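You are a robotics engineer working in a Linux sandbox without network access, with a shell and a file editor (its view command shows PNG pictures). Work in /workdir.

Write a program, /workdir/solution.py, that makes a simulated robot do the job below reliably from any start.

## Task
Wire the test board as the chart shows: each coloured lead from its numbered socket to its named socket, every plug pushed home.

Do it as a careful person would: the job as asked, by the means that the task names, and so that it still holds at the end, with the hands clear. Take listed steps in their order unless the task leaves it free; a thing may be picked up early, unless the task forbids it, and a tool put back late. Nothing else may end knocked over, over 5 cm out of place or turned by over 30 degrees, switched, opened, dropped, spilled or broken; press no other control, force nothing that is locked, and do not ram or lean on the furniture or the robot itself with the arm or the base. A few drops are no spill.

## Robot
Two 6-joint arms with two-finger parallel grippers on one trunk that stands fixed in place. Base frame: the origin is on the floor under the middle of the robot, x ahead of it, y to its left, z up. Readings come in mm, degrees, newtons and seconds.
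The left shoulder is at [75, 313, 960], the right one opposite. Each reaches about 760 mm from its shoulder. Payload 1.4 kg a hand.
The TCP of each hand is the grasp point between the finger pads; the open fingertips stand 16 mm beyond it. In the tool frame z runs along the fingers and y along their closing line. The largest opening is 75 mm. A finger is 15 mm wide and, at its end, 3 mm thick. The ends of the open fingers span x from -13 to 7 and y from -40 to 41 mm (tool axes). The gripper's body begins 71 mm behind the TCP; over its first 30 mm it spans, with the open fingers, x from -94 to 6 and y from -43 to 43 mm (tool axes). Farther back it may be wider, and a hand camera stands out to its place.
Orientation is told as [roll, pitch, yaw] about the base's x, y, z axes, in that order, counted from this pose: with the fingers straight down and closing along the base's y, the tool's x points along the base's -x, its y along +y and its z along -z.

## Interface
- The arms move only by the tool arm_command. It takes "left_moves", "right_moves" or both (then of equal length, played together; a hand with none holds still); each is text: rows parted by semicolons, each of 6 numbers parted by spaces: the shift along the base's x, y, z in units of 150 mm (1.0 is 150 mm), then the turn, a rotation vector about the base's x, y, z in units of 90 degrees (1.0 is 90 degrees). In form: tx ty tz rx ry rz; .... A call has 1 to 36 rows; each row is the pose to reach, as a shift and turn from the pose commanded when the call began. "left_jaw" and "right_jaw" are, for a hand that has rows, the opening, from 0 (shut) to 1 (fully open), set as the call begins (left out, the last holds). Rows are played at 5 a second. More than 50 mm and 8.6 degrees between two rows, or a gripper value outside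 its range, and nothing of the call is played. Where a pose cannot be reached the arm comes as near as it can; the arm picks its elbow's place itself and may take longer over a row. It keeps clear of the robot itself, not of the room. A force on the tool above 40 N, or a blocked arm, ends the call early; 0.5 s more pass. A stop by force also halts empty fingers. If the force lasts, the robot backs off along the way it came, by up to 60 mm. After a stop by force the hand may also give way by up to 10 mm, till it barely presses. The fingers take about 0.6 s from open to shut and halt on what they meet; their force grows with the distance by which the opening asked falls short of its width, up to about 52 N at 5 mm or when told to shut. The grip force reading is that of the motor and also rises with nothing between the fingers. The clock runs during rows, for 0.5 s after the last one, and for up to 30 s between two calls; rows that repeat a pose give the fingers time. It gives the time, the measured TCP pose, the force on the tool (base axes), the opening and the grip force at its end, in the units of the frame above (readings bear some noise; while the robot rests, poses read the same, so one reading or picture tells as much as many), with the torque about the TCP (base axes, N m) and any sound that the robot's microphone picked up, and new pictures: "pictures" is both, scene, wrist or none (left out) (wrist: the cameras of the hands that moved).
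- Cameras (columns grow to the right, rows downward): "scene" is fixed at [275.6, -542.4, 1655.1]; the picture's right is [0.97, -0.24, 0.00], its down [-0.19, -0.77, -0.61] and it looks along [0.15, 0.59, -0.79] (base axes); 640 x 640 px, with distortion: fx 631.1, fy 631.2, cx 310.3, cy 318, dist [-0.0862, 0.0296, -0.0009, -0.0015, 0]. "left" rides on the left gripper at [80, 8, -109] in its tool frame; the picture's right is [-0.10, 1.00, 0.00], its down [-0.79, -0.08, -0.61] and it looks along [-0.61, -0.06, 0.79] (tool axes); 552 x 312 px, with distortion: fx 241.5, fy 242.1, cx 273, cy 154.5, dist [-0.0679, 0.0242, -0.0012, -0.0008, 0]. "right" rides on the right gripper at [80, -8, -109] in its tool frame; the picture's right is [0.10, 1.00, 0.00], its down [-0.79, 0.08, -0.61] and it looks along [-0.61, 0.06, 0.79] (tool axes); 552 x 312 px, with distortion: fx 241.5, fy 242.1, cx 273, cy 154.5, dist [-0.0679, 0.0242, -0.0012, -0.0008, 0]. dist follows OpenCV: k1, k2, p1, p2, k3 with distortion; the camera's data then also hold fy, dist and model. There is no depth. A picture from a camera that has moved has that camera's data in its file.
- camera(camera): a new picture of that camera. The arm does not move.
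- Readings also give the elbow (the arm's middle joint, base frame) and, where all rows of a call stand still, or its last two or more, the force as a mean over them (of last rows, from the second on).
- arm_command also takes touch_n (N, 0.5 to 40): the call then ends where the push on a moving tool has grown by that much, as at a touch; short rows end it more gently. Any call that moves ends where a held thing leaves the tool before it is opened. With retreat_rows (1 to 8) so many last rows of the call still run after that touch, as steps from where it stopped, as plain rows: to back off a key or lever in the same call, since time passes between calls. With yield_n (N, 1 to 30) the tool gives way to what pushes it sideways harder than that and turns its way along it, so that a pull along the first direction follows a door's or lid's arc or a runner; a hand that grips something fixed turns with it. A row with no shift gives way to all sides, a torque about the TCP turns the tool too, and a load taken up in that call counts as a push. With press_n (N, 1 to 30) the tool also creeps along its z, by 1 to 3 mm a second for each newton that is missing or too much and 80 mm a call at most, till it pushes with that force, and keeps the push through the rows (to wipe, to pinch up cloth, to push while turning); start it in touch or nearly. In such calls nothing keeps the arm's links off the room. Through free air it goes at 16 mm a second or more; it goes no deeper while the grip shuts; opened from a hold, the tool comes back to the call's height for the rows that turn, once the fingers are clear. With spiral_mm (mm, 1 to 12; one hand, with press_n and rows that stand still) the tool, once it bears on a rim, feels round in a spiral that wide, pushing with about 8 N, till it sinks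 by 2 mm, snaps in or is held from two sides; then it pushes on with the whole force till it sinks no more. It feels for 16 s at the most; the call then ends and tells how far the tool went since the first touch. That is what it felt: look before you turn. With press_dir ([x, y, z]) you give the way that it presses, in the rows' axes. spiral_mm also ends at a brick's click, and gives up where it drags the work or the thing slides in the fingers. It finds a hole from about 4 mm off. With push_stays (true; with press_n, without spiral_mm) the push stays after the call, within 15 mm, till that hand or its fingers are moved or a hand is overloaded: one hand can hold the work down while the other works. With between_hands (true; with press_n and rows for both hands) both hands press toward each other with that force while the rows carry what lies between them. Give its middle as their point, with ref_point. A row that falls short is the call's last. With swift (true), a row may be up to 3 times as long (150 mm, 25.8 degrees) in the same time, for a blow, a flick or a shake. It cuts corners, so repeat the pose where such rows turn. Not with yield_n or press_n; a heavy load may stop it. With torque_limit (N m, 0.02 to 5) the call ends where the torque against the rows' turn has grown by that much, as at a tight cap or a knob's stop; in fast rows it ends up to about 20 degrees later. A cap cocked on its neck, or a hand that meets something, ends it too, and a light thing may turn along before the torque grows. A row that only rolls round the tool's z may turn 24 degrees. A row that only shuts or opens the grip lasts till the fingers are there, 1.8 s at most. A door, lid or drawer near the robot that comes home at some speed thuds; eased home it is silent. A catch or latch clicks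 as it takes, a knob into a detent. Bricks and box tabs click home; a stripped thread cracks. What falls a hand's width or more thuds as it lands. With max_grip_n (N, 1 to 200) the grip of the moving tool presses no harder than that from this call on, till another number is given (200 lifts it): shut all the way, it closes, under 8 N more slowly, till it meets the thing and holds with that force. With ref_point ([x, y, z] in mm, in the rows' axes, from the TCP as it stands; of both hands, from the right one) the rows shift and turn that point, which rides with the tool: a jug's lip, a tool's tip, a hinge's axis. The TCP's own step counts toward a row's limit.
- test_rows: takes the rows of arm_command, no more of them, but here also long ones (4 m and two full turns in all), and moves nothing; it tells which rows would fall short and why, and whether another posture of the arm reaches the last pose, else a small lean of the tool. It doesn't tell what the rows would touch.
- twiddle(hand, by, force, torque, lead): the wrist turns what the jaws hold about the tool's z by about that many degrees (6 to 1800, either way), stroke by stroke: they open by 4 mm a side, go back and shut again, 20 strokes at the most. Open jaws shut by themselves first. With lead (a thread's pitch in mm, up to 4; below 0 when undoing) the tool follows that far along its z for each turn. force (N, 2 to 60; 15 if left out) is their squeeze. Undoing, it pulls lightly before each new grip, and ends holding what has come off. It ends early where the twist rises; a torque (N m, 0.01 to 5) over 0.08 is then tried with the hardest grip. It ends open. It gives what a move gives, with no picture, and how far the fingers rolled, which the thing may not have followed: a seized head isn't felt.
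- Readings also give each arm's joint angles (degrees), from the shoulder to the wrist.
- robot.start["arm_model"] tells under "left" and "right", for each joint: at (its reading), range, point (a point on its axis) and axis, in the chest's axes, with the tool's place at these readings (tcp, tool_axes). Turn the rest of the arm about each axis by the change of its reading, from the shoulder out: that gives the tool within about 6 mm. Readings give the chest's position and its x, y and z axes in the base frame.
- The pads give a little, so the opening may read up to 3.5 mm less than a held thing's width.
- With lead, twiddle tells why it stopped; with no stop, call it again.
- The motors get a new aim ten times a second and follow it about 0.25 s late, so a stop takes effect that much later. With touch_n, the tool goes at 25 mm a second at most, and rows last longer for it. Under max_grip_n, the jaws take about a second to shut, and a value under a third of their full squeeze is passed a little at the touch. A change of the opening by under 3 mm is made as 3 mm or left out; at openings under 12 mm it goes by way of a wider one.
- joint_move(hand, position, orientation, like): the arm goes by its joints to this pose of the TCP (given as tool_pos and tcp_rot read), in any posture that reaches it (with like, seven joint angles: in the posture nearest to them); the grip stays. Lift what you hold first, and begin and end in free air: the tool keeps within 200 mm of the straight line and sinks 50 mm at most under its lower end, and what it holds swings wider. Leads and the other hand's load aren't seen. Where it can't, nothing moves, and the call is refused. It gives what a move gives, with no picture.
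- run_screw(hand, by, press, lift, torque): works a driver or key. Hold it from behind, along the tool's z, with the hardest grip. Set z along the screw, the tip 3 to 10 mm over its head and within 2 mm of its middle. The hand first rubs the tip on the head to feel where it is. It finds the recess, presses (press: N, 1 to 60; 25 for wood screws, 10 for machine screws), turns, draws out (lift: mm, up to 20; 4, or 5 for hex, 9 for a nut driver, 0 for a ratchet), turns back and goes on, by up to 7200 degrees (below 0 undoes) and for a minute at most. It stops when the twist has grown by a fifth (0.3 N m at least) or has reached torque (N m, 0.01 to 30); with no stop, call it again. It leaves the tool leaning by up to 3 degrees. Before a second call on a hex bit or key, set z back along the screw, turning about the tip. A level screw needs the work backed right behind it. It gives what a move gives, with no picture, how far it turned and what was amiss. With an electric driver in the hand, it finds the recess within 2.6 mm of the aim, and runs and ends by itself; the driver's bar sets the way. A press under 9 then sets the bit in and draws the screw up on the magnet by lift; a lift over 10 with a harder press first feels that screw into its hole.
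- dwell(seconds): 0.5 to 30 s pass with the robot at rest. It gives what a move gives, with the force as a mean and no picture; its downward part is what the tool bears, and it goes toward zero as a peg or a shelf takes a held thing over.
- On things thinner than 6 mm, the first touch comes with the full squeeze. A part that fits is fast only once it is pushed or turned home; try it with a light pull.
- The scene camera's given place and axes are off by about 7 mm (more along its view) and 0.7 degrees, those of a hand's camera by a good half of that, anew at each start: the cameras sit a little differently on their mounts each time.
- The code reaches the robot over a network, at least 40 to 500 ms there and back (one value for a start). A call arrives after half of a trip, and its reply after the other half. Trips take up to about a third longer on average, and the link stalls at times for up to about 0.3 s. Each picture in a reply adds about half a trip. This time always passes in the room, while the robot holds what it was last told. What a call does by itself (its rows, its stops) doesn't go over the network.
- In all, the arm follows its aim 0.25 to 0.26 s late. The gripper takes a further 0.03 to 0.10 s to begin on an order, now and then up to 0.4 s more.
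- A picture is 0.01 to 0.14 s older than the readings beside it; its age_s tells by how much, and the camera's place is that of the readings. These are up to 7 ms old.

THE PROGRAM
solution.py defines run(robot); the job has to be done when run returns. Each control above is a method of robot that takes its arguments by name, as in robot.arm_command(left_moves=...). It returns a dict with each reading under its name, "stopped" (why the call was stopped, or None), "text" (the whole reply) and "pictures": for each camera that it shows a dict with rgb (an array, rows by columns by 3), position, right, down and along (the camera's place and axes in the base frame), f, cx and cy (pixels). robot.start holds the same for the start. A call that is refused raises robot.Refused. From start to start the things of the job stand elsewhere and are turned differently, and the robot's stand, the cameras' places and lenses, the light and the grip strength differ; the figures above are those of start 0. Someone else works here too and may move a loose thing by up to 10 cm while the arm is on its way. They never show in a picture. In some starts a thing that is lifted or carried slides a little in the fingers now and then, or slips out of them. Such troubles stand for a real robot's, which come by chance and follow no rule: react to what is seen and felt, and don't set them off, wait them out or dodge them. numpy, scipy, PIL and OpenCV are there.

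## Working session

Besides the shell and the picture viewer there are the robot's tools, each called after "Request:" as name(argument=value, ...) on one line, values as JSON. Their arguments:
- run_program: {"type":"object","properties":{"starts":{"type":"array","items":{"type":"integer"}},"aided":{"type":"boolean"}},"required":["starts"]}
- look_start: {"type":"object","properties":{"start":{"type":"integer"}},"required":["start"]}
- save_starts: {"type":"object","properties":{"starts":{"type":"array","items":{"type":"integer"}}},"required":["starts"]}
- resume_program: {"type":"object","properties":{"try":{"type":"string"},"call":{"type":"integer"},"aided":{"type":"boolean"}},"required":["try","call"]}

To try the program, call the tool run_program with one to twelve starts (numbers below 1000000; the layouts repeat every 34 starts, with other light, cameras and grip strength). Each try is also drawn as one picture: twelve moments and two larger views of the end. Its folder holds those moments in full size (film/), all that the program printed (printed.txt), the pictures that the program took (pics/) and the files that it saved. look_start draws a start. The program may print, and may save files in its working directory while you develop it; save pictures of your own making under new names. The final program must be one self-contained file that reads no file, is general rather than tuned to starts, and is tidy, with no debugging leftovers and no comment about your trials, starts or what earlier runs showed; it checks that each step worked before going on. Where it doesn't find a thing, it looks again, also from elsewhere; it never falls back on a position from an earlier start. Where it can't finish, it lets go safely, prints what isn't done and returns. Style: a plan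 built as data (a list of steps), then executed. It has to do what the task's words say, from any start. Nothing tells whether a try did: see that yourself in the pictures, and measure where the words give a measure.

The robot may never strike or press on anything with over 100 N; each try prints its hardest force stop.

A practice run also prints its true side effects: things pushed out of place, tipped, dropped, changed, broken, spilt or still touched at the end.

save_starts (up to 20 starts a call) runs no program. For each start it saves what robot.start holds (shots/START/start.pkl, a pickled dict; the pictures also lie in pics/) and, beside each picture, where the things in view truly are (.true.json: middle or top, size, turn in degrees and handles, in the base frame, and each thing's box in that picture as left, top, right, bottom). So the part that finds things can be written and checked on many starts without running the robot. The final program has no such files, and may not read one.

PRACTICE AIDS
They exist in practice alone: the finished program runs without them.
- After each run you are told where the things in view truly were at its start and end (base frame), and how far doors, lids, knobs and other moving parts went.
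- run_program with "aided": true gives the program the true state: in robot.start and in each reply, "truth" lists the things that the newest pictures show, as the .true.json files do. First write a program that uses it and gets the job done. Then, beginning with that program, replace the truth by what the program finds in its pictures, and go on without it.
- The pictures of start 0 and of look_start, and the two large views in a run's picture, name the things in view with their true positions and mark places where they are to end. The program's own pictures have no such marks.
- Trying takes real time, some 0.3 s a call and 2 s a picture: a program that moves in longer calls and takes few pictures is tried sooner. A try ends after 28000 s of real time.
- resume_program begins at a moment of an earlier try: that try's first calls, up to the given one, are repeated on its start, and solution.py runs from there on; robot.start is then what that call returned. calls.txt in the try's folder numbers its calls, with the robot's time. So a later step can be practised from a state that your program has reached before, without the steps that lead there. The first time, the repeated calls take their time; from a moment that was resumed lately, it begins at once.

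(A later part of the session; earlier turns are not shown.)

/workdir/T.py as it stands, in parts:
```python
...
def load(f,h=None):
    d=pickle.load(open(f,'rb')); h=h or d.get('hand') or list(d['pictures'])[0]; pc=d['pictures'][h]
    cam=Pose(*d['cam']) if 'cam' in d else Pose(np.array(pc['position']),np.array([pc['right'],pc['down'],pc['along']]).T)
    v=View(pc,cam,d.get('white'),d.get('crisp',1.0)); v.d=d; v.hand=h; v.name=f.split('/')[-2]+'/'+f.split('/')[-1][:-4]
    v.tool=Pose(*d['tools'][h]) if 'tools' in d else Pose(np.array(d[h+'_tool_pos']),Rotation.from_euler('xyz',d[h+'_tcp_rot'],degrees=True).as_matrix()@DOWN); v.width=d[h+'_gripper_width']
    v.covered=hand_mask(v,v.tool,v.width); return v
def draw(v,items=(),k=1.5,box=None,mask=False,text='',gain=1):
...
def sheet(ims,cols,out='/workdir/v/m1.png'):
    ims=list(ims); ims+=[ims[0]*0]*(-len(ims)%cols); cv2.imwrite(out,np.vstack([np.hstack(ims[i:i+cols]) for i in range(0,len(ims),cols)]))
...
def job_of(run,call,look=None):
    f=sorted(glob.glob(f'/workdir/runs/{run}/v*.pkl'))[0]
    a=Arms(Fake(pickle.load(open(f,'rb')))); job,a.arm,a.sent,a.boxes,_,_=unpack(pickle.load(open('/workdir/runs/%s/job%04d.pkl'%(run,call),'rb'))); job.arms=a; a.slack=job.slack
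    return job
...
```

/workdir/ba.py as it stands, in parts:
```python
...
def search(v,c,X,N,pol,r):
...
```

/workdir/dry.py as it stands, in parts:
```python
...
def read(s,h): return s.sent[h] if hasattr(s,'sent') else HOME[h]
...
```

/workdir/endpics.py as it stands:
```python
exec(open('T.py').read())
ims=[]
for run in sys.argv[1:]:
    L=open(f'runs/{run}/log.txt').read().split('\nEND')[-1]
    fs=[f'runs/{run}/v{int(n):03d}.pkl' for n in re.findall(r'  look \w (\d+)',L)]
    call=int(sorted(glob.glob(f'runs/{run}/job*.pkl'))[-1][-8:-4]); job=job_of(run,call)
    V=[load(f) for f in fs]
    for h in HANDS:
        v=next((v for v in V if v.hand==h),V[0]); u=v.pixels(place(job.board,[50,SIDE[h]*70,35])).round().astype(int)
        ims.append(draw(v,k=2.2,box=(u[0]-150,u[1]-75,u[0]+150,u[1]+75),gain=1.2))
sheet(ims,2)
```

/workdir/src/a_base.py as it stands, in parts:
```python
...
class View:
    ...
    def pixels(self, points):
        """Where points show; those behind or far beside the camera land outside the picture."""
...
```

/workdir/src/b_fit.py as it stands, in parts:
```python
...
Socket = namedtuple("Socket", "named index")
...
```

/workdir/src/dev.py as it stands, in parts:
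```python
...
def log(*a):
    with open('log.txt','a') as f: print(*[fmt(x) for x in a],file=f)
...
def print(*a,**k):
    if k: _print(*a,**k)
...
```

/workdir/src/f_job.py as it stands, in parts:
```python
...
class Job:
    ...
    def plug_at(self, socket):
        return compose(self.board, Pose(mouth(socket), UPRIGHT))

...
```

```bash
cd /workdir; for r in runs/049*; do echo == $r; grep -E '^(STEPFAIL|FAILED|END|heights_seen|inspect|draw_out)|passed its limit' $r/log.txt | cut -c1-220; done; python3 ev_first.py 049 | cut -c1-900
```

```text
== runs/049_start3009
END [('re', 2), ('gr', 2), ('bl', 2), ('or', 2), ('pu', 2), ('br', 2), ('wh', 2), ('ye', 2)] t 2417.3
heights_seen 1.0s [[0.5], [-0.0], [0.2], [-0.2], [0.7], [-0.4], [0.4], [0.2], [0.9], [0.0], [0.8], [-0.3], [0.5], [0.4], [0.5], [0.2]]
inspect 1.0s True [('red', 2), ('green', 2), ('blue', 2), ('orange', 2), ('purple', 2), ('brown', 2), ('white', 2), ('yellow', 2)] t 2435.5 08:30:46
== runs/049_start3010
END [('re', 2), ('gr', 2), ('bl', 2), ('or', 2), ('pu', 2), ('br', 2), ('wh', 2), ('ye', 2)] t 2169.9
heights_seen 2.0s [[0.6], [0.1], [0.3], [0.3], [0.6], [-0.1], [2.6, 0.2, -0.0], [0.1], [0.1], [0.4], [0.6], [-0.2], [-1.1], [1.0], [0.5], [0.4]]
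inspect 2.0s True [('red', 2), ('green', 2), ('blue', 2), ('orange', 2), ('purple', 2), ('brown', 2), ('white', 2), ('yellow', 2)] t 2206.0 08:26:49
== runs/049_start3013
draw_out 0.0s
END [('re', 2), ('gr', 2), ('bl', 2), ('or', 2), ('pu', 2), ('br', 2), ('wh', 2), ('ye', 2)] t 2889.0
heights_seen 2.0s [[1.6, 0.0, -0.2], [0.1], [0.4], [0.3], [0.6], [0.2], [0.3], [1.0], [0.4], [0.2], [1.1], [-0.0], [0.1], [0.8], [0.2], [0.2]]
inspect 2.0s True [('red', 2), ('green', 2), ('blue', 2), ('orange', 2), ('purple', 2), ('brown', 2), ('white', 2), ('yellow', 2)] t 2928.2 08:44:45
== runs/049_start3015
  mv l t 711.5 [422.5, 262.2, 760.4] [-5.2, -25.0, -105.4] err [-14.7, 4.6, 15.8] F [-0.8, -0.4, -1.1] w 0.0 stopped in row 2 (left hand): the force on the tool passed its limit at 40 N (the readings ['stops so far: 1, t
STEPFAIL pick_up purple its plug was missed ['pick_up', 'grip_lying']
  mv l t 2067.4 [388.4, 243.3, 768.2] [-1.9, -25.8, -87.1] err [-4.3, -2.4, 21.6] F [-2.01, 6.37, 38.61] w 23.4 stopped in row 3 (left hand): the force on the tool passed its limit at 41 N (the readings ['stops so far: 2
STEPFAIL pick_up white a move was stopped ['pick_up', 'grip_lying', 'move']
  mv l t 2115.3 [388.0, 240.6, 768.4] [-1.6, -14.7, -87.9] err [-5.1, 0.1, 20.0] F [-3.1, 2.02, 39.04] w 22.0 stopped in row 3 (left hand): the force on the tool passed its limit at 40 N (the readings ['stops so far: 3, 
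STEPFAIL pick_up white a move was stopped ['pick_up', 'grip_lying', 'move']
  mv l t 2164.3 [387.4, 240.9, 768.5] [-1.4, -14.8, -87.4] err [-5.5, -3.6, 19.9] F [-3.25, 0.84, 39.24] w 21.6 stopped in row 3 (left hand): the force on the tool passed its limit at 42 N (the readings ['stops so far: 4
STEPFAIL pick_up white a move was stopped ['pick_up', 'grip_lying', 'move']
STEPFAIL pick_up white its plug was missed ['pick_up', 'grip_lying']
END [('re', 2), ('gr', 2), ('bl', 2), ('or', 2), ('pu', 2), ('br', 2), ('wh', 2), ('ye', 2)] t 2461.6
heights_seen 1.2s [[0.3], [0.0], [0.5], [0.1], [0.7], [1.0], [0.2], [0.3], [1.0], [0.4], [0.7], [-0.2], [0.7], [0.0], [0.4], [0.3]]
inspect 1.2s True [('red', 2), ('green', 2), ('blue', 2), ('orange', 2), ('purple', 2), ('brown', 2), ('white', 2), ('yellow', 2)] t 2480.4 08:29:27
True left 17 [(1, 11), (2, 6)] first foot [-3.4, -3.7, 3.2, 0.1, -2.6] y -0.7 bears [-11.2  -9.2  -7.2  -6.2  -4.3]
True right 15 [(1, 10), (2, 3), (3, 2)] first foot [-0.2, 5.4, 4.1, 4.8, 1.7] y -0.7 bears [-11.7  -7.4  -5.4  -4.3  -1.9]
False left 17 [(1, 5), (2, 10), (4, 1), (13, 1)] first foot [-5.6, -3.7, -3.7, 6.9, -3.6, -5.2, -4.6, -5.4, 3.3, -2.9, -4.7, -3.6] y -1.1 bears [-11.8  -9.5  -8.   -4.8   1.4]
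False right 15 [(1, 8), (2, 5), (3, 1), (4, 1)] first foot [-3.8, -3.2, -4.0, -1.9, 0.5, 4.4, -3.0] y 0.1 bears [-14.   -7.7  -5.3  -4.6   1.2]
stand [-0.64, -0.51, -0.43, -0.37, -0.34, -0.31, -0.31, -0.28, -0.28, -0.22, -0.22, -0.2, -0.19, -0.16, -0.16, -0.14, -0.12, -0.09, -0.09, -0.08, -0.08, -0.08, -0.04, -0.04, -0.03, -0.03, -0.02, -0.0, 0.01, 0.02, 0.13, 0.19, 0.22, 0.26, 0.26, 0.29, 0.3, 0.31, 0.32, 0.32, 0.32, 0.38, 0.45, 0.48, 0.52, 0.52, 0.52, 0.59, 0.63, 0.65, 0.66, 0.73, 0.78, 0.85, 0.9, 1.0, 1.04, 1.06, 1.08, 1.13, 1.17, 1.18, 1.19, 1.22, 1.74]
049_start3010 brown False [([-3.5, 0.0], -6.7, [0.5, 4.5], '', ''), ([-4.2, -4.5], -8.9, [4.6, 5.2], '', ''), ([-8.9, -9.6], -13.3, [5.7, 5.7], '', ''), ([-13.0, -13.0], -14.0, [], '', 0.22)]
049_start3010 red False [([-3.5, 0.0], 1.2, [6.9, -0.7], '', ''), ([-10.7, 0.7], 1.4, [-2.6, 0.2], '', ''), ([-8.5, 0.8], 1.4, [2.2, 1.3], '', ''), ([-13.0, -0.5], -0.3, [], '', -0.12)]
049_start3013 blue False [([-3.5, 0.0], -9.6, [3.3, -3.9], '', ''), ([-7.1, 3.9], -11.5, [3.3, -4.1], '', ''), ([-10.6, 8.0], -7.7, [-8.8, 7.7], '', ''), ([-2.2, 0.8], -8.9, [3.9, -3.6], 1, ''), ([-6.8, 4.6], -10.3, [2.1, -3.0], '', ''), ([-9.5, 7.8], -7.2, [-7.6, 7.8], '', ''), ([-1.8, 0.9], -9.6, [3.5, -2.9], '', ''), ([-6.1, 3.7], -11.3, [2.8, -2.7], 1, ''), ([-9.0, 6.7], -7.2, [-7.5, 6.3], '', ''), ([-1.7, 0.9], -9.6, [4.8, -3.3], '', ''), ([-7.3, 4.0], -11.8, [3.1, -4.5], '', ''), ([-10.8, 8.3], -8.0, [-9.5, 7.6], 1, ''), ([-2.0, 1.2], -10.8, [], '', 1.0)]
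```

```bash
cd /workdir && python3 endpics.py 049_start3009 049_start3010 049_start3013 049_start3015; cat ev_proud.py
```

```text
exec(open('T.py').read())
run=sys.argv[1]; colour=sys.argv[2]; named=sys.argv[3]=='1'; first=int(sys.argv[4])
call=int(sorted(glob.glob(f'runs/{run}/job*.pkl'))[-1][-8:-4]); job=job_of(run,call)
lead=[l for l in job.leads if l.colour==colour][0]; s=lead.named if named else lead.numbered
ims=[]
for f in sorted(glob.glob(f'runs/{run}/v*.pkl'))[first-1:]:
    v=load(f); P=job.plug_at(s); u=v.pixels(place(P,PLUG_MIDDLE))
    if not v.shows(u[None])[0] or dist(v.pose.p,P.p)>300: continue
    b,sup=fit_board(v,job.board,2.0)
    r=seen_in(v,b,colour,s)
    print(v.name,v.hand,int(sup),'d',int(dist(v.pose.p,P.p)),r and (round(r[1],1),place(inverse(b),place(r[0],PLUG_MIDDLE))-mouth(s)))
    x,y=u.round().astype(int)
    ims.append(draw(v,[(plug_model,compose(b,Pose(mouth(s),UPRIGHT)))] if os.environ.get('M') else [],k=3,box=(x-45,y-45,x+45,y+45)))
sheet(ims[-15:],5)
```

View /workdir/v/m1.png

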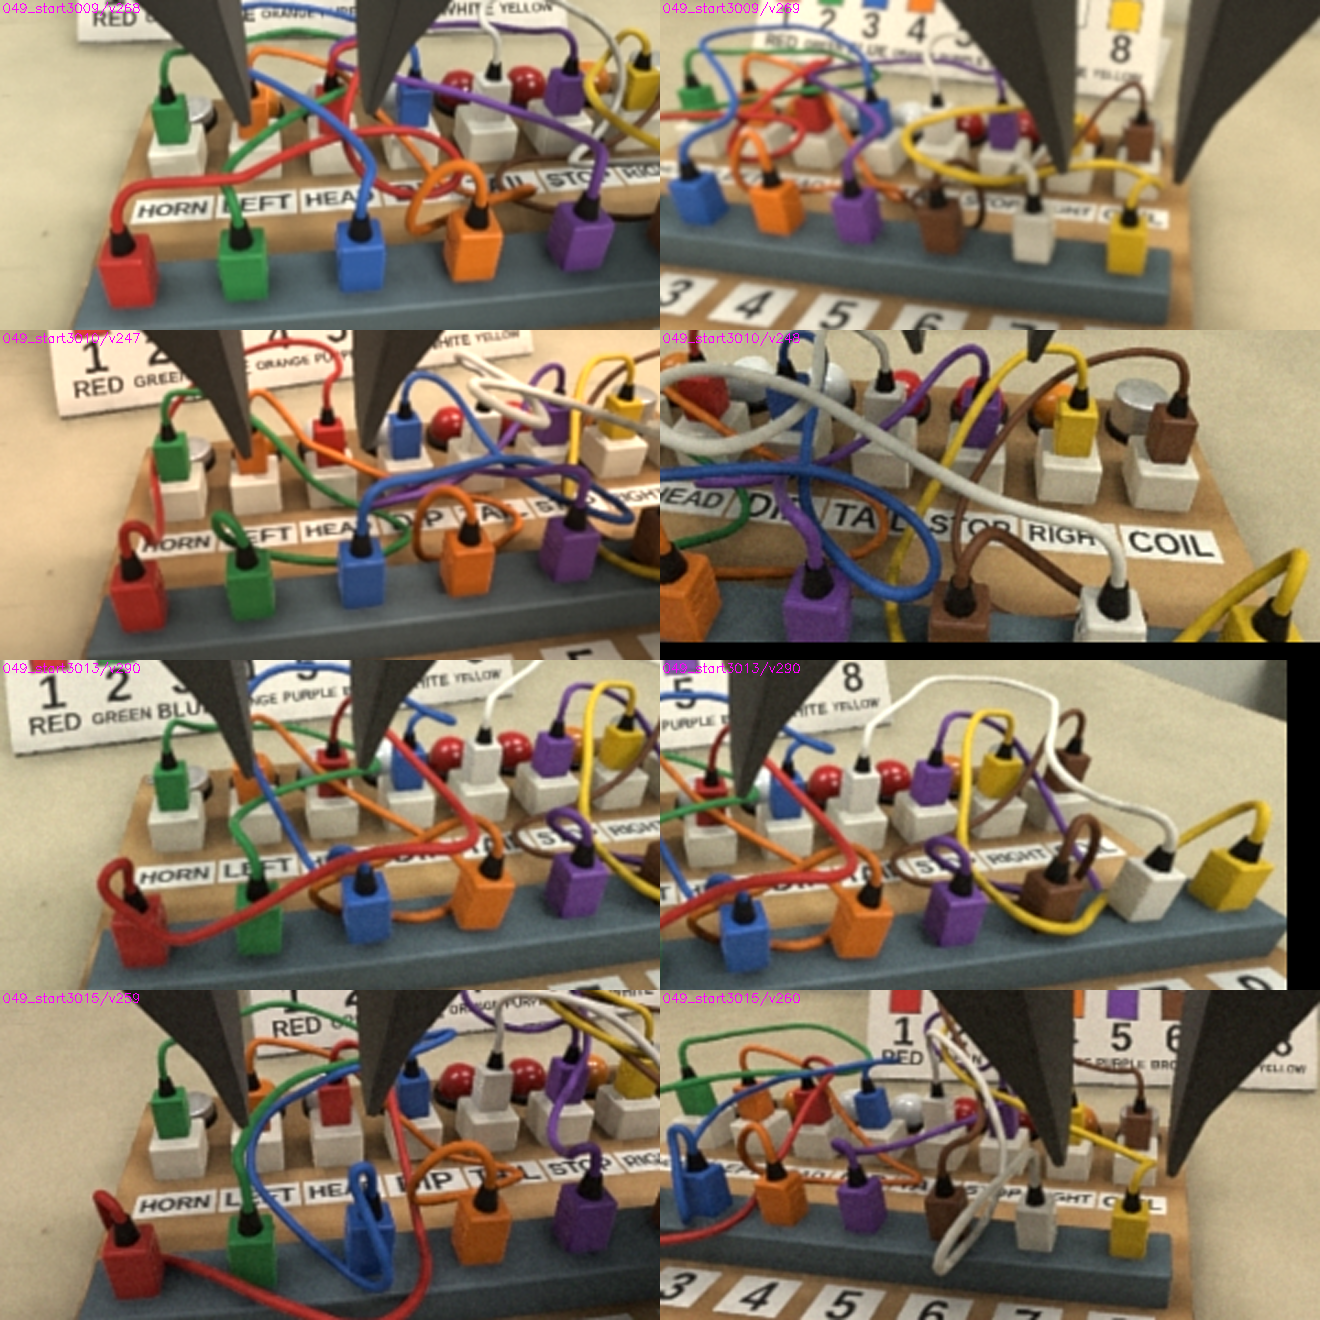

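```bash
cd /workdir && ./S 049_start3013 120 | tail -22; grep -nE "^(standing|draw_out|KEEP plug_in)" runs/049_start3013/log.txt | cut -c1-100
```

```text
orange(l): pick@56 give@74 take@88 catc@102 plug@118 take@154 plug@171
green(l): pick@214 give@237 take@249 catc@263 plug@279 take@324 plug@341
purple(l): pick@382 give@404 take@418 catc@432 plug@447 take@480 plug@496
brown(r): pick@534 give@558 take@570 catc@584 plug@599 take@639 plug@658
yellow(r): pick@686 give@708 take@721 catc@734 plug@752 take@782 plug@801
red(l): pick@830 take@854 catc@868 plug@952 take@995 plug@1014
blue(l): pick@1057 take@1077 catc@1091 plug@1107 take@1180 plug@1199
white(l): pick@1410 give@1435 take@1449 catc@1464 plug@1480 take@1528 plug@1544
call(1): end@08:44:27END [('re', 2), ('gr', 2), ('bl', 2), ('or', 2), ('pu', 2), ('br', 2), ('wh', 2), ('ye', 2)] t 2889
206:KEEP plug_in orange left call 118 real 07:46:41 t 249.5 {'left': 'neck', 'right': 'front'}
253:standing 0.2s -0.31
282:KEEP plug_in orange left call 171 real 07:48:39 t 341.4 {'left': 'neck'}
335:standing 0.2s 0.38
438:KEEP plug_in green left call 279 real 07:52:20 t 539.0 {'left': 'neck', 'right': 'front'}
499:standing 0.2s -0.34
528:KEEP plug_in green left call 341 real 07:54:37 t 646.2 {'left': 'neck'}
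581:standing 0.2s 0.32
684:KEEP plug_in purple left call 447 real 07:57:40 t 841.9 {'left': 'neck', 'right': 'front'}
730:standing 0.2s -0.08
758:KEEP plug_in purple left call 496 real 07:59:28 t 928.7 {'left': 'neck'}
810:standing 0.2s -0.14
913:KEEP plug_in brown right call 599 real 08:02:51 t 1127.0 {'right': 'neck', 'left': 'front'}
973:standing 0.3s 0.66
1004:KEEP plug_in brown right call 658 real 08:05:13 t 1230.9 {'right': 'neck'}
1043:standing 0.2s -0.0
1148:KEEP plug_in yellow right call 752 real 08:08:36 t 1409.8 {'right': 'neck', 'left': 'front'}
1195:standing 0.2s 1.18
1226:KEEP plug_in yellow right call 801 real 08:10:47 t 1496.2 {'right': 'neck'}
1268:standing 0.3s 0.48
1449:KEEP plug_in red left call 952 real 08:17:18 t 1826.2 {'left': 'neck', 'right': 'front'}
1516:standing 0.2s 1.13
1547:KEEP plug_in red left call 1014 real 08:19:44 t 1933.3 {'left': 'neck'}
1610:standing 0.2s -0.28
1692:KEEP plug_in blue left call 1107 real 08:22:43 t 2103.9 {'left': 'neck', 'right': 'front'}
1749:standing 0.2s 1.74
1755:draw_out 0.0s
1809:standing 0.2s 0.32
1840:KEEP plug_in blue left call 1199 real 08:26:47 t 2257.5 {'left': 'neck'}
2176:standing 0.3s 1.0
2285:KEEP plug_in white left call 1480 real 08:40:42 t 2737.2 {'left': 'neck', 'right': 'front'}
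2361:standing 0.2s -0.09
2389:KEEP plug_in white left call 1544 real 08:43:37 t 2846.1 {'left': 'neck'}
2436:standing 0.2s 0.9
```

```bash
cd /workdir && sed -n 1840,2180p runs/049_start3013/log.txt | grep -E "look|^lower|footing|push_home|brush|standing|snap|held_plug" | cut -c1-170 | awk '{printf "%s\n",$0}' | grep -vE "^held_plug" | head -70; sed -n 2150,2182p runs/049_start3013/log.txt | cut -c1-200
```

```text
  look l 243 
lower 0.1s at [-3.5, 0.0, 0.0] bears -9.6
  look l 244 
push_home 0.0s False 1.56
footing 0.2s [3.3, -3.9, 0.0]
lower 0.1s at [-7.1, 3.9, 0.0] bears -11.5
  look l 245 
push_home 0.0s False 2.22
footing 0.2s [3.3, -4.1, 0.0]
lower 0.1s at [-10.6, 8.0, 0.0] bears -7.7
  look l 246 
push_home 0.0s False 1.18
footing 0.2s [-8.8, 7.7, 0.0]
lower 0.1s at [-2.2, 0.8, 0.0] bears -8.9
  look l 247 
push_home 0.0s False 2.09
footing 0.2s [3.9, -3.6, 0.0]
brush 0.0s
  look l 248 
lower 0.1s at [-6.8, 4.6, 0.0] bears -10.3
  look l 249 
push_home 0.0s False 3.28
footing 0.2s [2.1, -3.0, 0.0]
lower 0.1s at [-9.5, 7.8, 0.0] bears -7.2
  look l 250 
push_home 0.0s False 2.08
footing 0.2s [-7.6, 7.8, 0.0]
lower 0.1s at [-1.8, 0.9, 0.0] bears -9.6
  look l 251 
push_home 0.0s False 1.98
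footing 0.1s [3.5, -2.9, 0.0]
lower 0.1s at [-6.1, 3.7, 0.0] bears -11.3
  look l 252 
push_home 0.0s False 2.36
footing 0.1s [2.8, -2.7, 0.0]
brush 0.0s
  look l 253 
lower 0.1s at [-9.0, 6.7, 0.0] bears -7.2
  look l 254 
push_home 0.0s False 2.13
footing 0.2s [-7.5, 6.3, 0.0]
lower 0.1s at [-1.7, 0.9, 0.0] bears -9.6
  look l 255 
push_home 0.0s False 2.12
footing 0.2s [4.8, -3.3, 0.0]
lower 0.1s at [-7.3, 4.0, 0.0] bears -11.8
  look l 256 
push_home 0.0s False 2.79
footing 0.2s [3.1, -4.5, 0.0]
lower 0.1s at [-10.8, 8.3, 0.0] bears -8.0
  look l 257 
push_home 0.0s False 1.86
footing 0.1s [-9.5, 7.6, 0.0]
brush 0.0s
  look l 258 
lower 0.1s at [-2.0, 1.2, 0.0] bears -10.8
  look l 259 
  mv l t 2587.8 [407.4, 133.9, 797.8] [0.0, -37.3, 0.9] err [44.8, -18.3, 25.4] F [-3.07, 0.68, 22.64] w 14.6  ['heard: snap']
push_home 0.1s True None
  look l 260 
standing 0.3s 1.0
  mv l t 2562.7 [413.7, 131.9, 820.4] [-0.2, -38.5, 1.8] err [1.7, -0.9, 3.6] F [-0.9, -0.5, 2.1] w 14.6  
  mv l t 2563.9 [413.7, 131.9, 818.8] [-0.2, -38.5, 1.8] err [1.7, -0.9, 3.2] F [-1.2, -0.1, 2.6] w 14.6  
  mv l t 2565.1 [413.2, 132.0, 818.3] [-0.2, -38.5, 1.8] err [1.2, -0.8, 3.9] F [-0.6, 0.1, 1.8] w 14.6  
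  mv l t 2566.3 [414.2, 131.9, 816.2] [-0.3, -38.6, 1.8] err [2.2, -0.9, 3.0] F [-0.2, 0.1, 0.8] w 14.6  
  mv l t 2567.5 [414.1, 131.9, 816.2] [-0.2, -38.6, 1.8] err [2.1, -0.9, 4.2] F [-1.7, 0.2, 2.1] w 14.6  
  mv l t 2568.7 [414.6, 131.6, 815.5] [-0.4, -38.8, 1.9] err [2.6, -1.2, 4.7] F [-0.3, -0.4, 2.5] w 14.6  
  mv l t 2570.0 [414.6, 131.6, 814.2] [-0.3, -38.7, 1.9] err [2.6, -1.2, 4.6] F [-1.8, 0.4, 4.1] w 14.6  
  mv l t 2571.2 [414.7, 131.5, 812.9] [-0.3, -38.7, 1.9] err [2.8, -1.3, 4.6] F [-2.6, 1.2, 6.6] w 14.6  
  mv l t 2572.4 [414.9, 132.0, 812.5] [-0.3, -38.7, 1.9] err [2.9, -0.8, 4.9] F [-2.8, 1.3, 5.5] w 14.6  
  mv l t 2573.6 [414.7, 131.9, 812.0] [-0.4, -38.9, 1.9] err [2.8, -0.9, 5.5] F [-0.9, 0.1, 6.7] w 14.6  
  mv l t 2574.8 [414.3, 131.8, 811.0] [-0.4, -38.9, 1.9] err [2.4, -1.0, 5.2] F [-3.7, 0.7, 8.8] w 14.6  
lower 0.1s at [-2.0, 1.2, 0.0] bears -10.8
  look l 259 
  mv l t 2576.6 [413.3, 131.7, 809.8] [-0.5, -38.7, 1.8] err [16.7, -7.1, 13.4] F [0.35, -0.79, 9.13] w 14.6  
  mv l t 2578.0 [413.2, 132.2, 807.9] [-0.5, -38.7, 1.8] err [21.3, -8.4, 16.2] F [-2.5, -0.2, 14.08] w 14.6  
  mv l t 2579.4 [411.8, 132.4, 805.8] [-0.4, -38.6, 1.6] err [26.9, -10.9, 19.2] F [-2.11, -0.66, 15.31] w 14.6  
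  mv l t 2580.9 [410.9, 132.0, 803.9] [-0.4, -38.4, 1.5] err [32.5, -13.9, 22.1] F [-3.23, 0.58, 18.95] w 14.6  
  mv l t 2582.9 [410.9, 131.5, 803.7] [-0.5, -38.3, 1.3] err [32.5, -14.4, 21.9] F [-2.8, 0.9, 16.9] w 14.6  
  mv l t 2584.3 [409.8, 132.8, 802.4] [-0.3, -38.0, 1.2] err [39.1, -16.2, 25.4] F [-3.23, -0.13, 21.84] w 14.6  
  mv l t 2586.3 [410.3, 132.7, 801.5] [-0.6, -37.9, 1.2] err [39.6, -16.3, 24.5] F [-4.6, 0.6, 23.2] w 14.6  
  mv l t 2587.8 [407.4, 133.9, 797.8] [0.0, -37.3, 0.9] err [44.8, -18.3, 25.4] F [-3.07, 0.68, 22.64] w 14.6  ['heard: snap']
  mv l t 2589.4 [413.9, 131.3, 805.2] [-0.1, -38.8, 1.4] err [15.6, -6.9, 13.8] F [-3.6, 0.7, 15.2] w 14.6  
push_home 0.1s True None
  look l 260 
fit_board 0.2s 310.59 d [-1.5, 0.7, -1.7]
held_plug 0.1s 16.28 [9.0, -0.5, 29.4] slant 38.18 lean 0.64 centre [425.1, 131.0, 788.1]
standing 0.3s 1.0
  mv l t 2591.7 [414.0, 131.7, 806.0] [-0.1, -38.5, 1.5] err [0.2, 0.4, 0.8] F [-1.5, 0.5, -1.9] w 27.6  
  mv l t 2593.3 [414.1, 131.6, 806.2] [-0.1, -38.6, 1.5] err [0.3, 0.3, 1.0] F [-0.32, -0.1, -2.1] w 27.6  
  mv l t 2595.0 [384.4, 128.6, 852.8] [-0.1, -39.9, 1.3] err [5.1, -2.0, 4.8] F [4.5, 0.2, -1.1] w 27.6  
KEEP pick_up white left call 1410 real 08:38:04 t 2595.0 {}
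lying_plugs 2.0s white [(72, [405.0, 297.0, 745.0], -84), (51, [551.0, -59.0, 746.0], 116), (43, [545.0, 222.0, 749.0], -153), (40, [533.0, 43.0, 748.0], 129)]
lying_plugs 1.9s white [(68, [405.0, 299.0, 746.0], -83), (61, [447.0, 303.0, 746.0], -83)]
```

```bash
cd /workdir && python3 - <<'EOF'
exec(open('T.py').read())
run='049_start3013'
job=job_of(run,1199); s=Socket(False,2)
L=open(f'runs/{run}/log.txt').read().split('\n')[1839:2180]
ns=[int(l.split()[2]) for l in L if l.startswith('  look')]
print(ns)
ims=[]
for n in ns:
    v=load(f'runs/{run}/v{n:03d}.pkl'); u=v.pixels(job.plug_at(s).p); x,y=u.round().astype(int)
    ims.append(draw(v,[],k=3,box=(x-50,y-55,x+50,y+30)))
sheet(ims[:20],5)
EOF
```

```text
[243, 244, 245, 246, 247, 248, 249, 250, 251, 252, 253, 254, 255, 256, 257, 258, 259, 260]
```

View /workdir/v/m1.png

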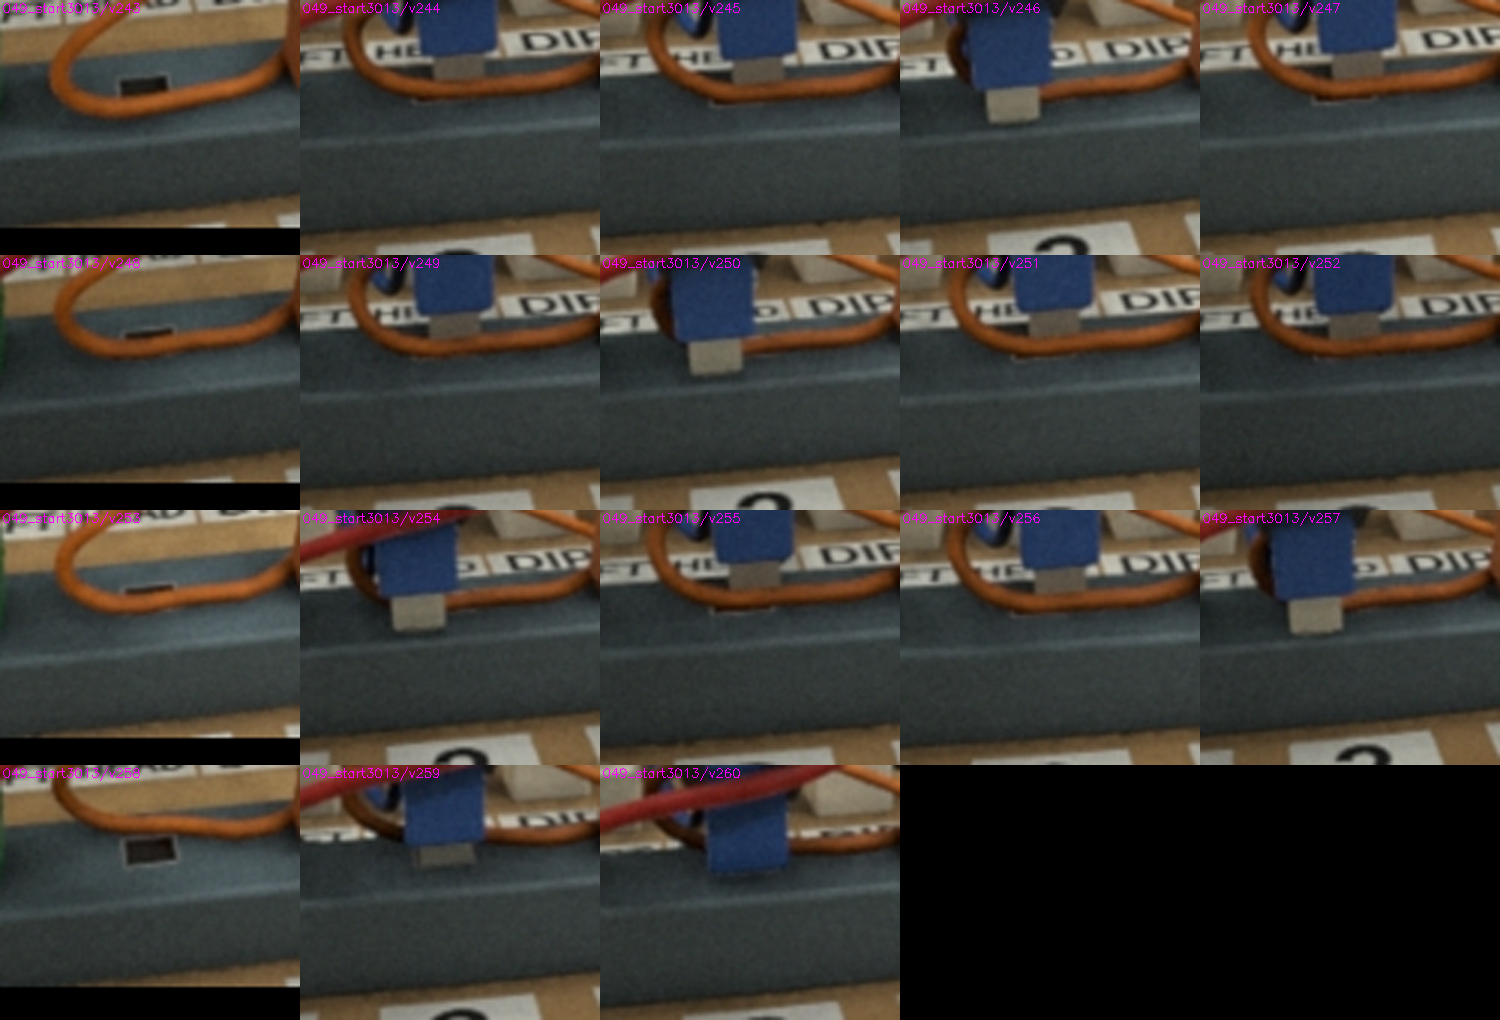

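```bash
cd /workdir && ./S 049_start3015 150 | tail -12; grep -nE "KEEP pick_up (white|purple)" runs/049_start3015/log.txt; n=$(grep -n 'KEEP pick_up white' runs/049_start3015/log.txt | head -1 | cut -d: -f1); sed -n "$n,+32p" runs/049_start3015/log.txt | cut -c1-210
```

```text
orange(l): pick@58 give@81 take@95 catc@109 plug@124 take@157 plug@176
green(l): pick@204 give@225 take@237 catc@250 plug@266 take@303 plug@321
purple(r): pick@362!grip_lying<its plug was m> pick@408 take@435 catc@449 plug@464 take@497 plug@516
brown(r): pick@551 give@573 take@587 catc@602 plug@617 take@646 plug@665
yellow(r): pick@695 give@720 take@734 catc@748 plug@770 take@805 plug@822
red(l): pick@859 take@879 catc@892 plug@907 take@938 plug@956
blue(l): pick@997 take@1022 catc@1037 plug@1053 take@1100 plug@1127
white(r): pick@1168!grip_lying.move<a move was sto> pick@1193!grip_lying.move<a move was sto> pick@1218!grip_lying.move<a move was sto> pick@1242!grip
call(1): end@08:29:19END [('re', 2), ('gr', 2), ('bl', 2), ('or', 2), ('pu', 2), ('br', 2), ('wh', 2), ('ye', 2)] t 2461.6
554:KEEP pick_up purple right call 362 real 07:54:10 t 635.3 {}
621:KEEP pick_up purple right call 408 real 07:55:14 t 724.5 {}
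1800:KEEP pick_up white right call 1168 real 08:21:55 t 2030.6 {}
1838:KEEP pick_up white right call 1193 real 08:22:26 t 2079.7 {}
1876:KEEP pick_up white right call 1218 real 08:22:59 t 2127.4 {}
1913:KEEP pick_up white right call 1242 real 08:23:34 t 2176.2 {}
1951:KEEP pick_up white right call 1266 real 08:24:08 t 2224.0 {}
KEEP pick_up white right call 1168 real 08:21:55 t 2030.6 {}
lying_plugs 1.8s white [(80, [390.0, 248.0, 746.0], -72)]
lying_plugs 1.7s white [(76, [389.0, 249.0, 745.0], -72), (67, [429.0, 261.0, 745.0], -73)]
lying_plugs 1.8s white [(46, [581.0, 11.0, 747.0], 27), (44, [577.0, -35.0, 746.0], 131)]
lying_plugs 1.7s white [(66, [571.0, 117.0, 747.0], 83), (58, [546.0, 91.0, 745.0], -108), (55, [533.0, 55.0, 744.0], -112)]
lying_plugs 1.8s white []
lying_plugs 1.8s white []
  mv r t 2042.6 [281.4, -428.4, 1001.6] [0.2, -0.2, -0.3] err [1.4, 1.6, 1.6] F [-0.23, -0.05, -0.27] w 25.8  ['stops so far: 1, the hardest at 40 N']
  mv l t 2044.4 [392.7, 27.4, 971.1] [-0.0, -32.3, 1.0] err [0.5, -1.1, 0.4] F [-0.5, 1.1, -2.3] w 27.8  ['stops so far: 1, the hardest at 40 N']
  mv l t 2045.9 [405.1, 182.9, 989.9] [-4.4, -25.7, 7.1] err [2.4, -2.0, 1.6] F [3.4, -2.6, 2.1] w 27.8  ['stops so far: 1, the hardest at 40 N']
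  mv l t 2047.8 [426.5, 229.0, 889.9] [0.4, 9.8, -9.9] err [1.1, -1.6, 2.7] F [-6.1, 0.7, -0.5] w 27.8  ['stops so far: 1, the hardest at 40 N']
  mv l t 2049.1 [426.4, 228.2, 861.2] [0.4, 10.0, -9.9] err [1.0, -2.4, 4.1] F [-0.49, 0.1, 1.3] w 27.8  ['stops so far: 1, the hardest at 40 N']
  look l 223 
lying_plugs 0.7s white [(84, [392.0, 255.0, 746.0], -89), (74, [375.0, 248.0, 746.0], -80)]
plan_pick 0.0s left front [392.2, 242.7, 746.1] [-65, 0]
  mv r t 2051.4 [281.3, -428.4, 1001.6] [0.2, -0.2, -0.3] err [1.3, 1.6, 1.6] F [-0.18, 0.12, -0.09] w 25.8  ['stops so far: 1, the hardest at 40 N']
  mv l t 2052.3 [426.2, 228.5, 860.2] [0.2, 10.2, -10.2] err [0.8, -2.1, 3.0] F [-2.74, 0.42, 0.1] w 30.8  ['stops so far: 1, the hardest at 40 N']
  mv l t 2053.3 [426.6, 229.0, 886.6] [0.2, 10.3, -10.1] err [1.3, -1.6, -0.5] F [0.4, -0.9, -1.9] w 30.8  ['stops so far: 1, the hardest at 40 N']
  mv l t 2056.8 [391.7, 259.2, 812.1] [-0.8, -24.4, -88.4] err [-0.2, -1.9, 2.1] F [3.3, -0.12, -1.17] w 30.8  ['stops so far: 1, the hardest at 40 N']
  look l 224 
plug_near 0.1s 62.85 d [1.1, -0.6, 0.4] turn 0.64 [393.1, 254.1, 746.3] wide 1 lean 91
plug_near 0.4s 61.98 d [1.2, -0.2, 0.8] turn 0.75 [393.1, 254.5, 746.8] wide 1 lean 91
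  mv l t 2059.4 [394.8, 244.7, 779.7] [-0.1, -24.6, -88.9] err [1.6, -1.0, 3.0] F [-0.11, 0.6, 1.63] w 30.8  ['stops so far: 1, the hardest at 40 N']
  look l 225 
plug_near 0.0s 46.48 d [-0.6, -1.0, 0.1] turn 0.77 [392.5, 253.1, 746.5] wide 1 lean 91
plug_near 0.1s 46.52 d [-0.6, -0.8, 0.3] turn 0.79 [392.6, 253.3, 746.7] wide 1 lean 91
  mv l t 2061.1 [392.0, 245.1, 777.2] [-0.3, -24.6, -88.7] err [0.7, -0.6, 3.2] F [0.61, 0.11, 0.84] w 30.8  ['stops so far: 1, the hardest at 40 N']
  mv l t 2062.8 [391.6, 244.2, 768.4] [-0.3, -24.8, -88.4] err [-0.2, -1.1, 8.8] F [-0.45, 2.37, 18.69] w 30.8  ['stops so far: 1, the hardest at 40 N']
  mv l t 2064.1 [390.3, 244.1, 766.0] [-1.0, -25.1, -88.1] err [-2.5, -1.6, 11.5] F [-0.58, 4.27, 29.24] w 31.0  ['stops so far: 1, the hardest at 40 N']
  mv l t 2066.2 [387.0, 243.6, 766.7] [-1.9, -25.6, -87.4] err [-5.7, -2.1, 12.1] F [-0.56, 4.47, 28.47] w 23.6  ['stops so far: 1, the hardest at 40 N']
  mv l t 2067.4 [388.4, 243.3, 768.2] [-1.9, -25.8, -87.1] err [-4.3, -2.4, 21.6] F [-2.01, 6.37, 38.61] w 23.4 stopped in row 3 (left hand): the force on the tool passed its limit at 41 N (the readings ['stops
STEPFAIL pick_up white a move was stopped ['pick_up', 'grip_lying', 'move']
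  mv r t 2069.1 [281.6, -428.2, 1001.6] [0.2, -0.3, -0.2] err [1.6, 1.8, 1.7] F [-0.39, -0.09, 0.11] w 33.8  ['stops so far: 2, the hardest at 41 N']
```

```bash
cd /workdir && cat > ev_snapf.py <<'EOF'
import re,glob,sys,numpy as np
rows=[]
for f in sorted(sum([glob.glob('runs/%s*/log.txt'%a) for a in sys.argv[1:]],[])):
    seq=[]; cur=None
    for l in open(f):
        if l.startswith('KEEP'): cur=l.split()[1:4]+['front' in l]; seq=[]
        if l.startswith('lower'): seq=[]
        if l.startswith('  mv'):
            m=re.search(r't \S+ (\[.*?\]) (\[.*?\]) err (\[.*?\]) F (\[.*?\])',l); seq.append((eval(m[1])[2],eval(m[4])[2],'snap' in l))
        if l.startswith('push_home') and 'True' in l:
            k=[i for i,s in enumerate(seq) if s[2]][0]
            rows.append([f.split('/')[1],cur[1],cur[3],max([s[1] for s in seq[:k]] or [0]),seq[k][1],k,round(seq[k][0]-seq[-1][0],1),None])
        if l.startswith('standing'): rows[-1][-1]=float(l.split()[-1])
rows.sort(key=lambda r:-max(r[3],r[4]))
print(len(rows),np.percentile([r[3] for r in rows],[5,25,50,75,90,95]),np.percentile([r[4] for r in rows],[5,25,50,75,90,95]))
for r in rows[:32]: print(r)
print([r for r in rows if (r[0][-4:],r[1],r[2]) in (('3001','red',True),('3008','blue',True),('3013','blue',True),('3013','blue',False))])
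EOF
python3 ev_snapf.py 045 046 048 049
```

```text
257 [11.2   12.54  13.9   15.18  17.132 19.88 ] [ 9.76  11.    12.67  14.42  16.322 18.048]
['045_start2999', 'green', False, 21.7, 28.71, 11, -8.1, None]
['049_start3013', 'blue', True, 26.33, 26.73, 12, -10.2, 0.32]
['046_start3004', 'brown', True, 25.53, 17.6, 8, -5.8, None]
['049_start3009', 'brown', True, 24.65, 23.7, 7, -5.2, -0.16]
['048_start3001', 'brown', False, 23.0, 24.28, 12, -6.8, None]
['049_start3013', 'blue', False, 23.2, 22.64, 7, -7.4, 1.0]
['048_start3008', 'blue', True, 22.04, 21.4, 6, -5.3, None]
['049_start3009', 'yellow', True, 21.41, 19.6, 8, -3.8, -0.37]
['048_start3001', 'yellow', True, 21.39, 19.6, 6, -2.6, None]
['048_start3005', 'blue', False, 21.37, 14.2, 6, -1.7, None]
['049_start3010', 'purple', False, 21.19, 18.2, 6, -2.7, 1.08]
['045_start2999', 'blue', False, 21.07, 15.1, 6, -2.0, None]
['046_start3014', 'red', True, 20.4, 15.1, 4, -3.0, None]
['049_start3010', 'brown', False, 18.04, 19.96, 6, -4.6, 0.22]
['049_start3010', 'red', False, 19.75, 9.3, 4, -0.4, -0.12]
['048_start3001', 'red', True, 17.65, 19.73, 5, -2.9, None]
['048_start3008', 'white', False, 19.25, 15.52, 6, -2.0, None]
['046_start2998', 'blue', False, 19.12, 16.6, 5, -3.3, None]
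['048_start3005', 'purple', True, 16.52, 19.07, 4, -4.0, None]
['048_start3005', 'yellow', True, 19.03, 17.1, 4, -3.0, None]
['048_start3001', 'purple', False, 18.76, 11.0, 4, -1.0, None]
['049_start3009', 'white', False, 18.61, 13.8, 5, -1.1, 0.85]
['048_start3003', 'brown', True, 18.52, 11.3, 4, -1.2, None]
['045_start2994', 'red', False, 16.23, 18.47, 5, -2.2, None]
['049_start3010', 'white', False, 16.93, 18.01, 5, -2.2, 0.52]
['048_start3005', 'brown', False, 17.9, 12.2, 4, -1.8, None]
['046_start3012', 'orange', False, 16.87, 17.84, 4, -2.8, None]
['046_start3004', 'purple', True, 15.57, 17.57, 3, -3.6, None]
['045_start3000', 'yellow', False, 17.53, 11.09, 3, -1.1, None]
['048_start3003', 'purple', False, 17.23, 12.41, 4, -1.6, None]
['048_start3005', 'yellow', False, 17.18, 11.5, 4, -1.4, None]
['045_start3000', 'brown', False, 17.1, 8.0, 4, -0.4, None]
[['049_start3013', 'blue', True, 26.33, 26.73, 12, -10.2, 0.32], ['049_start3013', 'blue', False, 23.2, 22.64, 7, -7.4, 1.0], ['048_start3008', 'blue', True, 22.04, 21.4, 6, -5.3, None], ['048_start3001', 'red', True, 17.65, 19.73, 5, -2.9, None], ['049_start3013', 'blue', True, 13.9, 13.35, 3, -2.1, 1.74]]
```

```bash
cd /workdir && python3 - <<'EOF'
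exec(open('T.py').read())
run='049_start3015'
ims=[draw(load(f'runs/{run}/v{n:03d}.pkl'),[],k=1.3) for n in (223,224,225,228,234,237)]
sheet(ims,2)
EOF
sed -n 1913,1985p runs/049_start3015/log.txt | grep -E "look|plan_pick|lying_plugs|mv l" | cut -c1-150 | tail -42
```

```text
  mv l t 2200.4 [370.6, 244.1, 814.7] [0.0, -14.3, -79.8] err [-1.0, 0.3, 2.5] F [-0.13, 0.42, 1.3] w 29.6  ['stops so far: 4, the hardest at 42 N']
  look l 233 
  mv l t 2202.8 [372.5, 232.3, 778.3] [-0.0, -14.5, -80.1] err [-1.8, -1.2, 1.6] F [0.08, 0.1, 1.64] w 29.6  ['stops so far: 4, the hardest at 42 N']
  look l 234 
  mv l t 2204.6 [373.9, 233.3, 776.7] [-0.2, -14.9, -80.3] err [-2.3, -1.0, 1.1] F [-2.94, -0.12, 0.62] w 29.6  ['stops so far: 4, the hardest at 42 N
  mv l t 2206.2 [375.4, 230.4, 765.2] [-0.2, -15.2, -80.1] err [-1.4, -3.8, 3.2] F [-1.46, -0.79, 8.1] w 29.6  ['stops so far: 4, the hardest at 42 N'
  mv l t 2207.6 [375.7, 230.8, 764.4] [-0.0, -15.5, -80.2] err [-0.3, -6.0, 4.3] F [-1.42, -1.97, 12.91] w 29.6  ['stops so far: 4, the hardest at 42 
  mv l t 2208.9 [375.8, 231.7, 763.8] [0.0, -16.1, -80.3] err [0.8, -7.2, 4.8] F [-1.12, -3.35, 18.34] w 29.4  ['stops so far: 4, the hardest at 42 N'
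  mv l t 2210.6 [379.4, 232.4, 763.7] [0.9, -16.1, -80.8] err [4.5, -6.5, 4.7] F [0.04, -2.3, 15.01] w 20.8  ['stops so far: 4, the hardest at 42 N']
  mv l t 2211.9 [378.8, 232.5, 762.0] [0.7, -16.1, -80.8] err [3.9, -6.4, 7.6] F [-2.8, -1.35, 27.64] w 20.8  ['stops so far: 4, the hardest at 42 N']
  mv l t 2214.5 [378.1, 232.0, 757.5] [0.5, -16.1, -80.7] err [3.3, -6.9, 3.1] F [-1.92, -1.55, 11.34] w 9.4  ['stops so far: 4, the hardest at 42 N']
  mv l t 2217.7 [381.9, 233.3, 757.1] [1.8, -15.8, -81.0] err [7.0, -5.6, 2.7] F [-1.52, -0.46, 7.56] w 34.2  ['stops so far: 4, the hardest at 42 N']
  mv l t 2219.2 [372.1, 245.6, 808.3] [0.1, -14.5, -80.4] err [-1.5, -0.8, -0.1] F [0.0, 0.4, -2.9] w 34.4  ['stops so far: 4, the hardest at 42 N']
  mv l t 2222.7 [278.5, 429.9, 1000.3] [-0.1, 0.1, 0.2] err [-1.5, -0.1, 0.3] F [-2.58, -1.06, -1.61] w 34.4  ['stops so far: 4, the hardest at 42 N']
lying_plugs 2.0s white [(80, [390.0, 248.0, 746.0], -72)]
lying_plugs 1.7s white [(76, [389.0, 249.0, 745.0], -72), (67, [429.0, 261.0, 745.0], -73)]
lying_plugs 1.7s white [(46, [581.0, 11.0, 747.0], 27), (44, [577.0, -35.0, 746.0], 131)]
lying_plugs 1.7s white [(66, [571.0, 117.0, 747.0], 83), (58, [546.0, 91.0, 745.0], -108), (55, [533.0, 55.0, 744.0], -112)]
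lying_plugs 1.7s white []
lying_plugs 1.7s white []
  mv l t 2238.0 [425.8, 230.8, 887.6] [0.2, 9.9, -10.5] err [0.3, 0.2, 0.4] F [-7.6, 1.4, -0.8] w 34.4  ['stops so far: 4, the hardest at 42 N']
  mv l t 2239.3 [426.1, 230.9, 858.7] [0.2, 10.2, -10.5] err [0.7, 0.3, 1.5] F [-0.46, 0.06, 1.3] w 34.4  ['stops so far: 4, the hardest at 42 N']
  look l 235 
lying_plugs 0.8s white [(76, [372.0, 250.0, 746.0], -80), (69, [406.0, 258.0, 746.0], -82)]
plan_pick 0.0s left front [373.6, 238.4, 746.5] [-75, -6]
  mv l t 2243.1 [424.7, 230.4, 858.2] [0.3, 10.3, -10.6] err [-0.7, -0.2, 1.1] F [1.97, -0.52, 0.66] w 31.4  ['stops so far: 4, the hardest at 42 N']
  mv l t 2244.1 [425.1, 230.3, 884.8] [0.3, 10.3, -10.6] err [-0.3, -0.3, -2.4] F [-0.4, -0.1, -1.6] w 31.4  ['stops so far: 4, the hardest at 42 N']
  mv l t 2245.6 [404.5, 259.0, 866.0] [-7.2, 4.2, -32.5] err [-0.7, -0.8, -0.3] F [5.8, -0.5, 0.2] w 31.4  ['stops so far: 4, the hardest at 42 N']
  mv l t 2248.3 [371.8, 249.8, 812.5] [-0.4, -14.4, -85.4] err [-1.5, 0.5, 0.2] F [3.29, -0.48, -1.25] w 31.4  ['stops so far: 4, the hardest at 42 N'
  look l 236 
  mv l t 2250.8 [375.3, 237.1, 776.5] [0.1, -14.7, -85.9] err [-0.2, -1.1, 0.2] F [0.01, 0.14, 1.36] w 31.4  ['stops so far: 4, the hardest at 42 N']
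  look l 237 
  mv l t 2253.0 [374.6, 238.1, 763.1] [0.1, -14.7, -85.8] err [-0.3, 0.1, 1.4] F [0.11, 0.05, 2.03] w 31.4  ['stops so far: 4, the hardest at 42 N']
  mv l t 2254.4 [374.5, 237.1, 761.9] [-0.0, -14.6, -85.9] err [-0.5, 0.2, 1.2] F [-1.3, 0.94, 1.69] w 31.4  ['stops so far: 4, the hardest at 42 N']
  mv l t 2256.4 [375.4, 236.9, 761.7] [-0.0, -14.6, -86.0] err [0.4, 0.0, 1.0] F [-0.11, -0.04, 0.1] w 21.4  ['stops so far: 4, the hardest at 42 N']
  mv l t 2257.8 [374.8, 236.7, 757.8] [-0.1, -14.6, -86.0] err [-0.2, -0.2, 0.9] F [0.06, 0.76, 2.15] w 21.4  ['stops so far: 4, the hardest at 42 N']
  mv l t 2260.3 [374.8, 237.1, 757.5] [-0.1, -14.6, -85.9] err [-0.2, 0.2, 0.6] F [-1.15, 0.27, 2.8] w 15.2  ['stops so far: 4, the hardest at 42 N']
  mv l t 2262.0 [374.7, 236.6, 815.9] [-0.2, -14.6, -86.0] err [-0.3, -0.3, -1.0] F [-0.3, 1.0, -2.4] w 15.2  ['stops so far: 4, the hardest at 42 N']
  mv l t 2263.5 [374.5, 238.2, 875.1] [-0.3, -14.5, -85.8] err [-0.4, 1.3, -1.8] F [-0.3, -0.2, -3.1] w 15.2  ['stops so far: 4, the hardest at 42 N']
  mv l t 2266.6 [374.2, 238.2, 998.7] [-0.7, -59.2, -70.6] err [-0.7, 1.3, -1.3] F [-1.0, -0.79, -0.93] w 15.2  ['stops so far: 4, the hardest at 42 N
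  mv l t 2270.0 [380.1, 236.8, 1259.7] [-173.4, -85.6, 142.1] err [0.1, -0.1, -0.3] F [0.02, 0.64, -1.23] w 15.2  ['stops so far: 4, the hardest at 42
  mv l t 2273.3 [381.1, 235.0, 1257.1] [-175.8, -85.4, 145.0] err [1.1, -1.9, -2.9] F [-1.03, 0.01, -3.55] w 15.2  ['stops so far: 4, the hardest at 4
```

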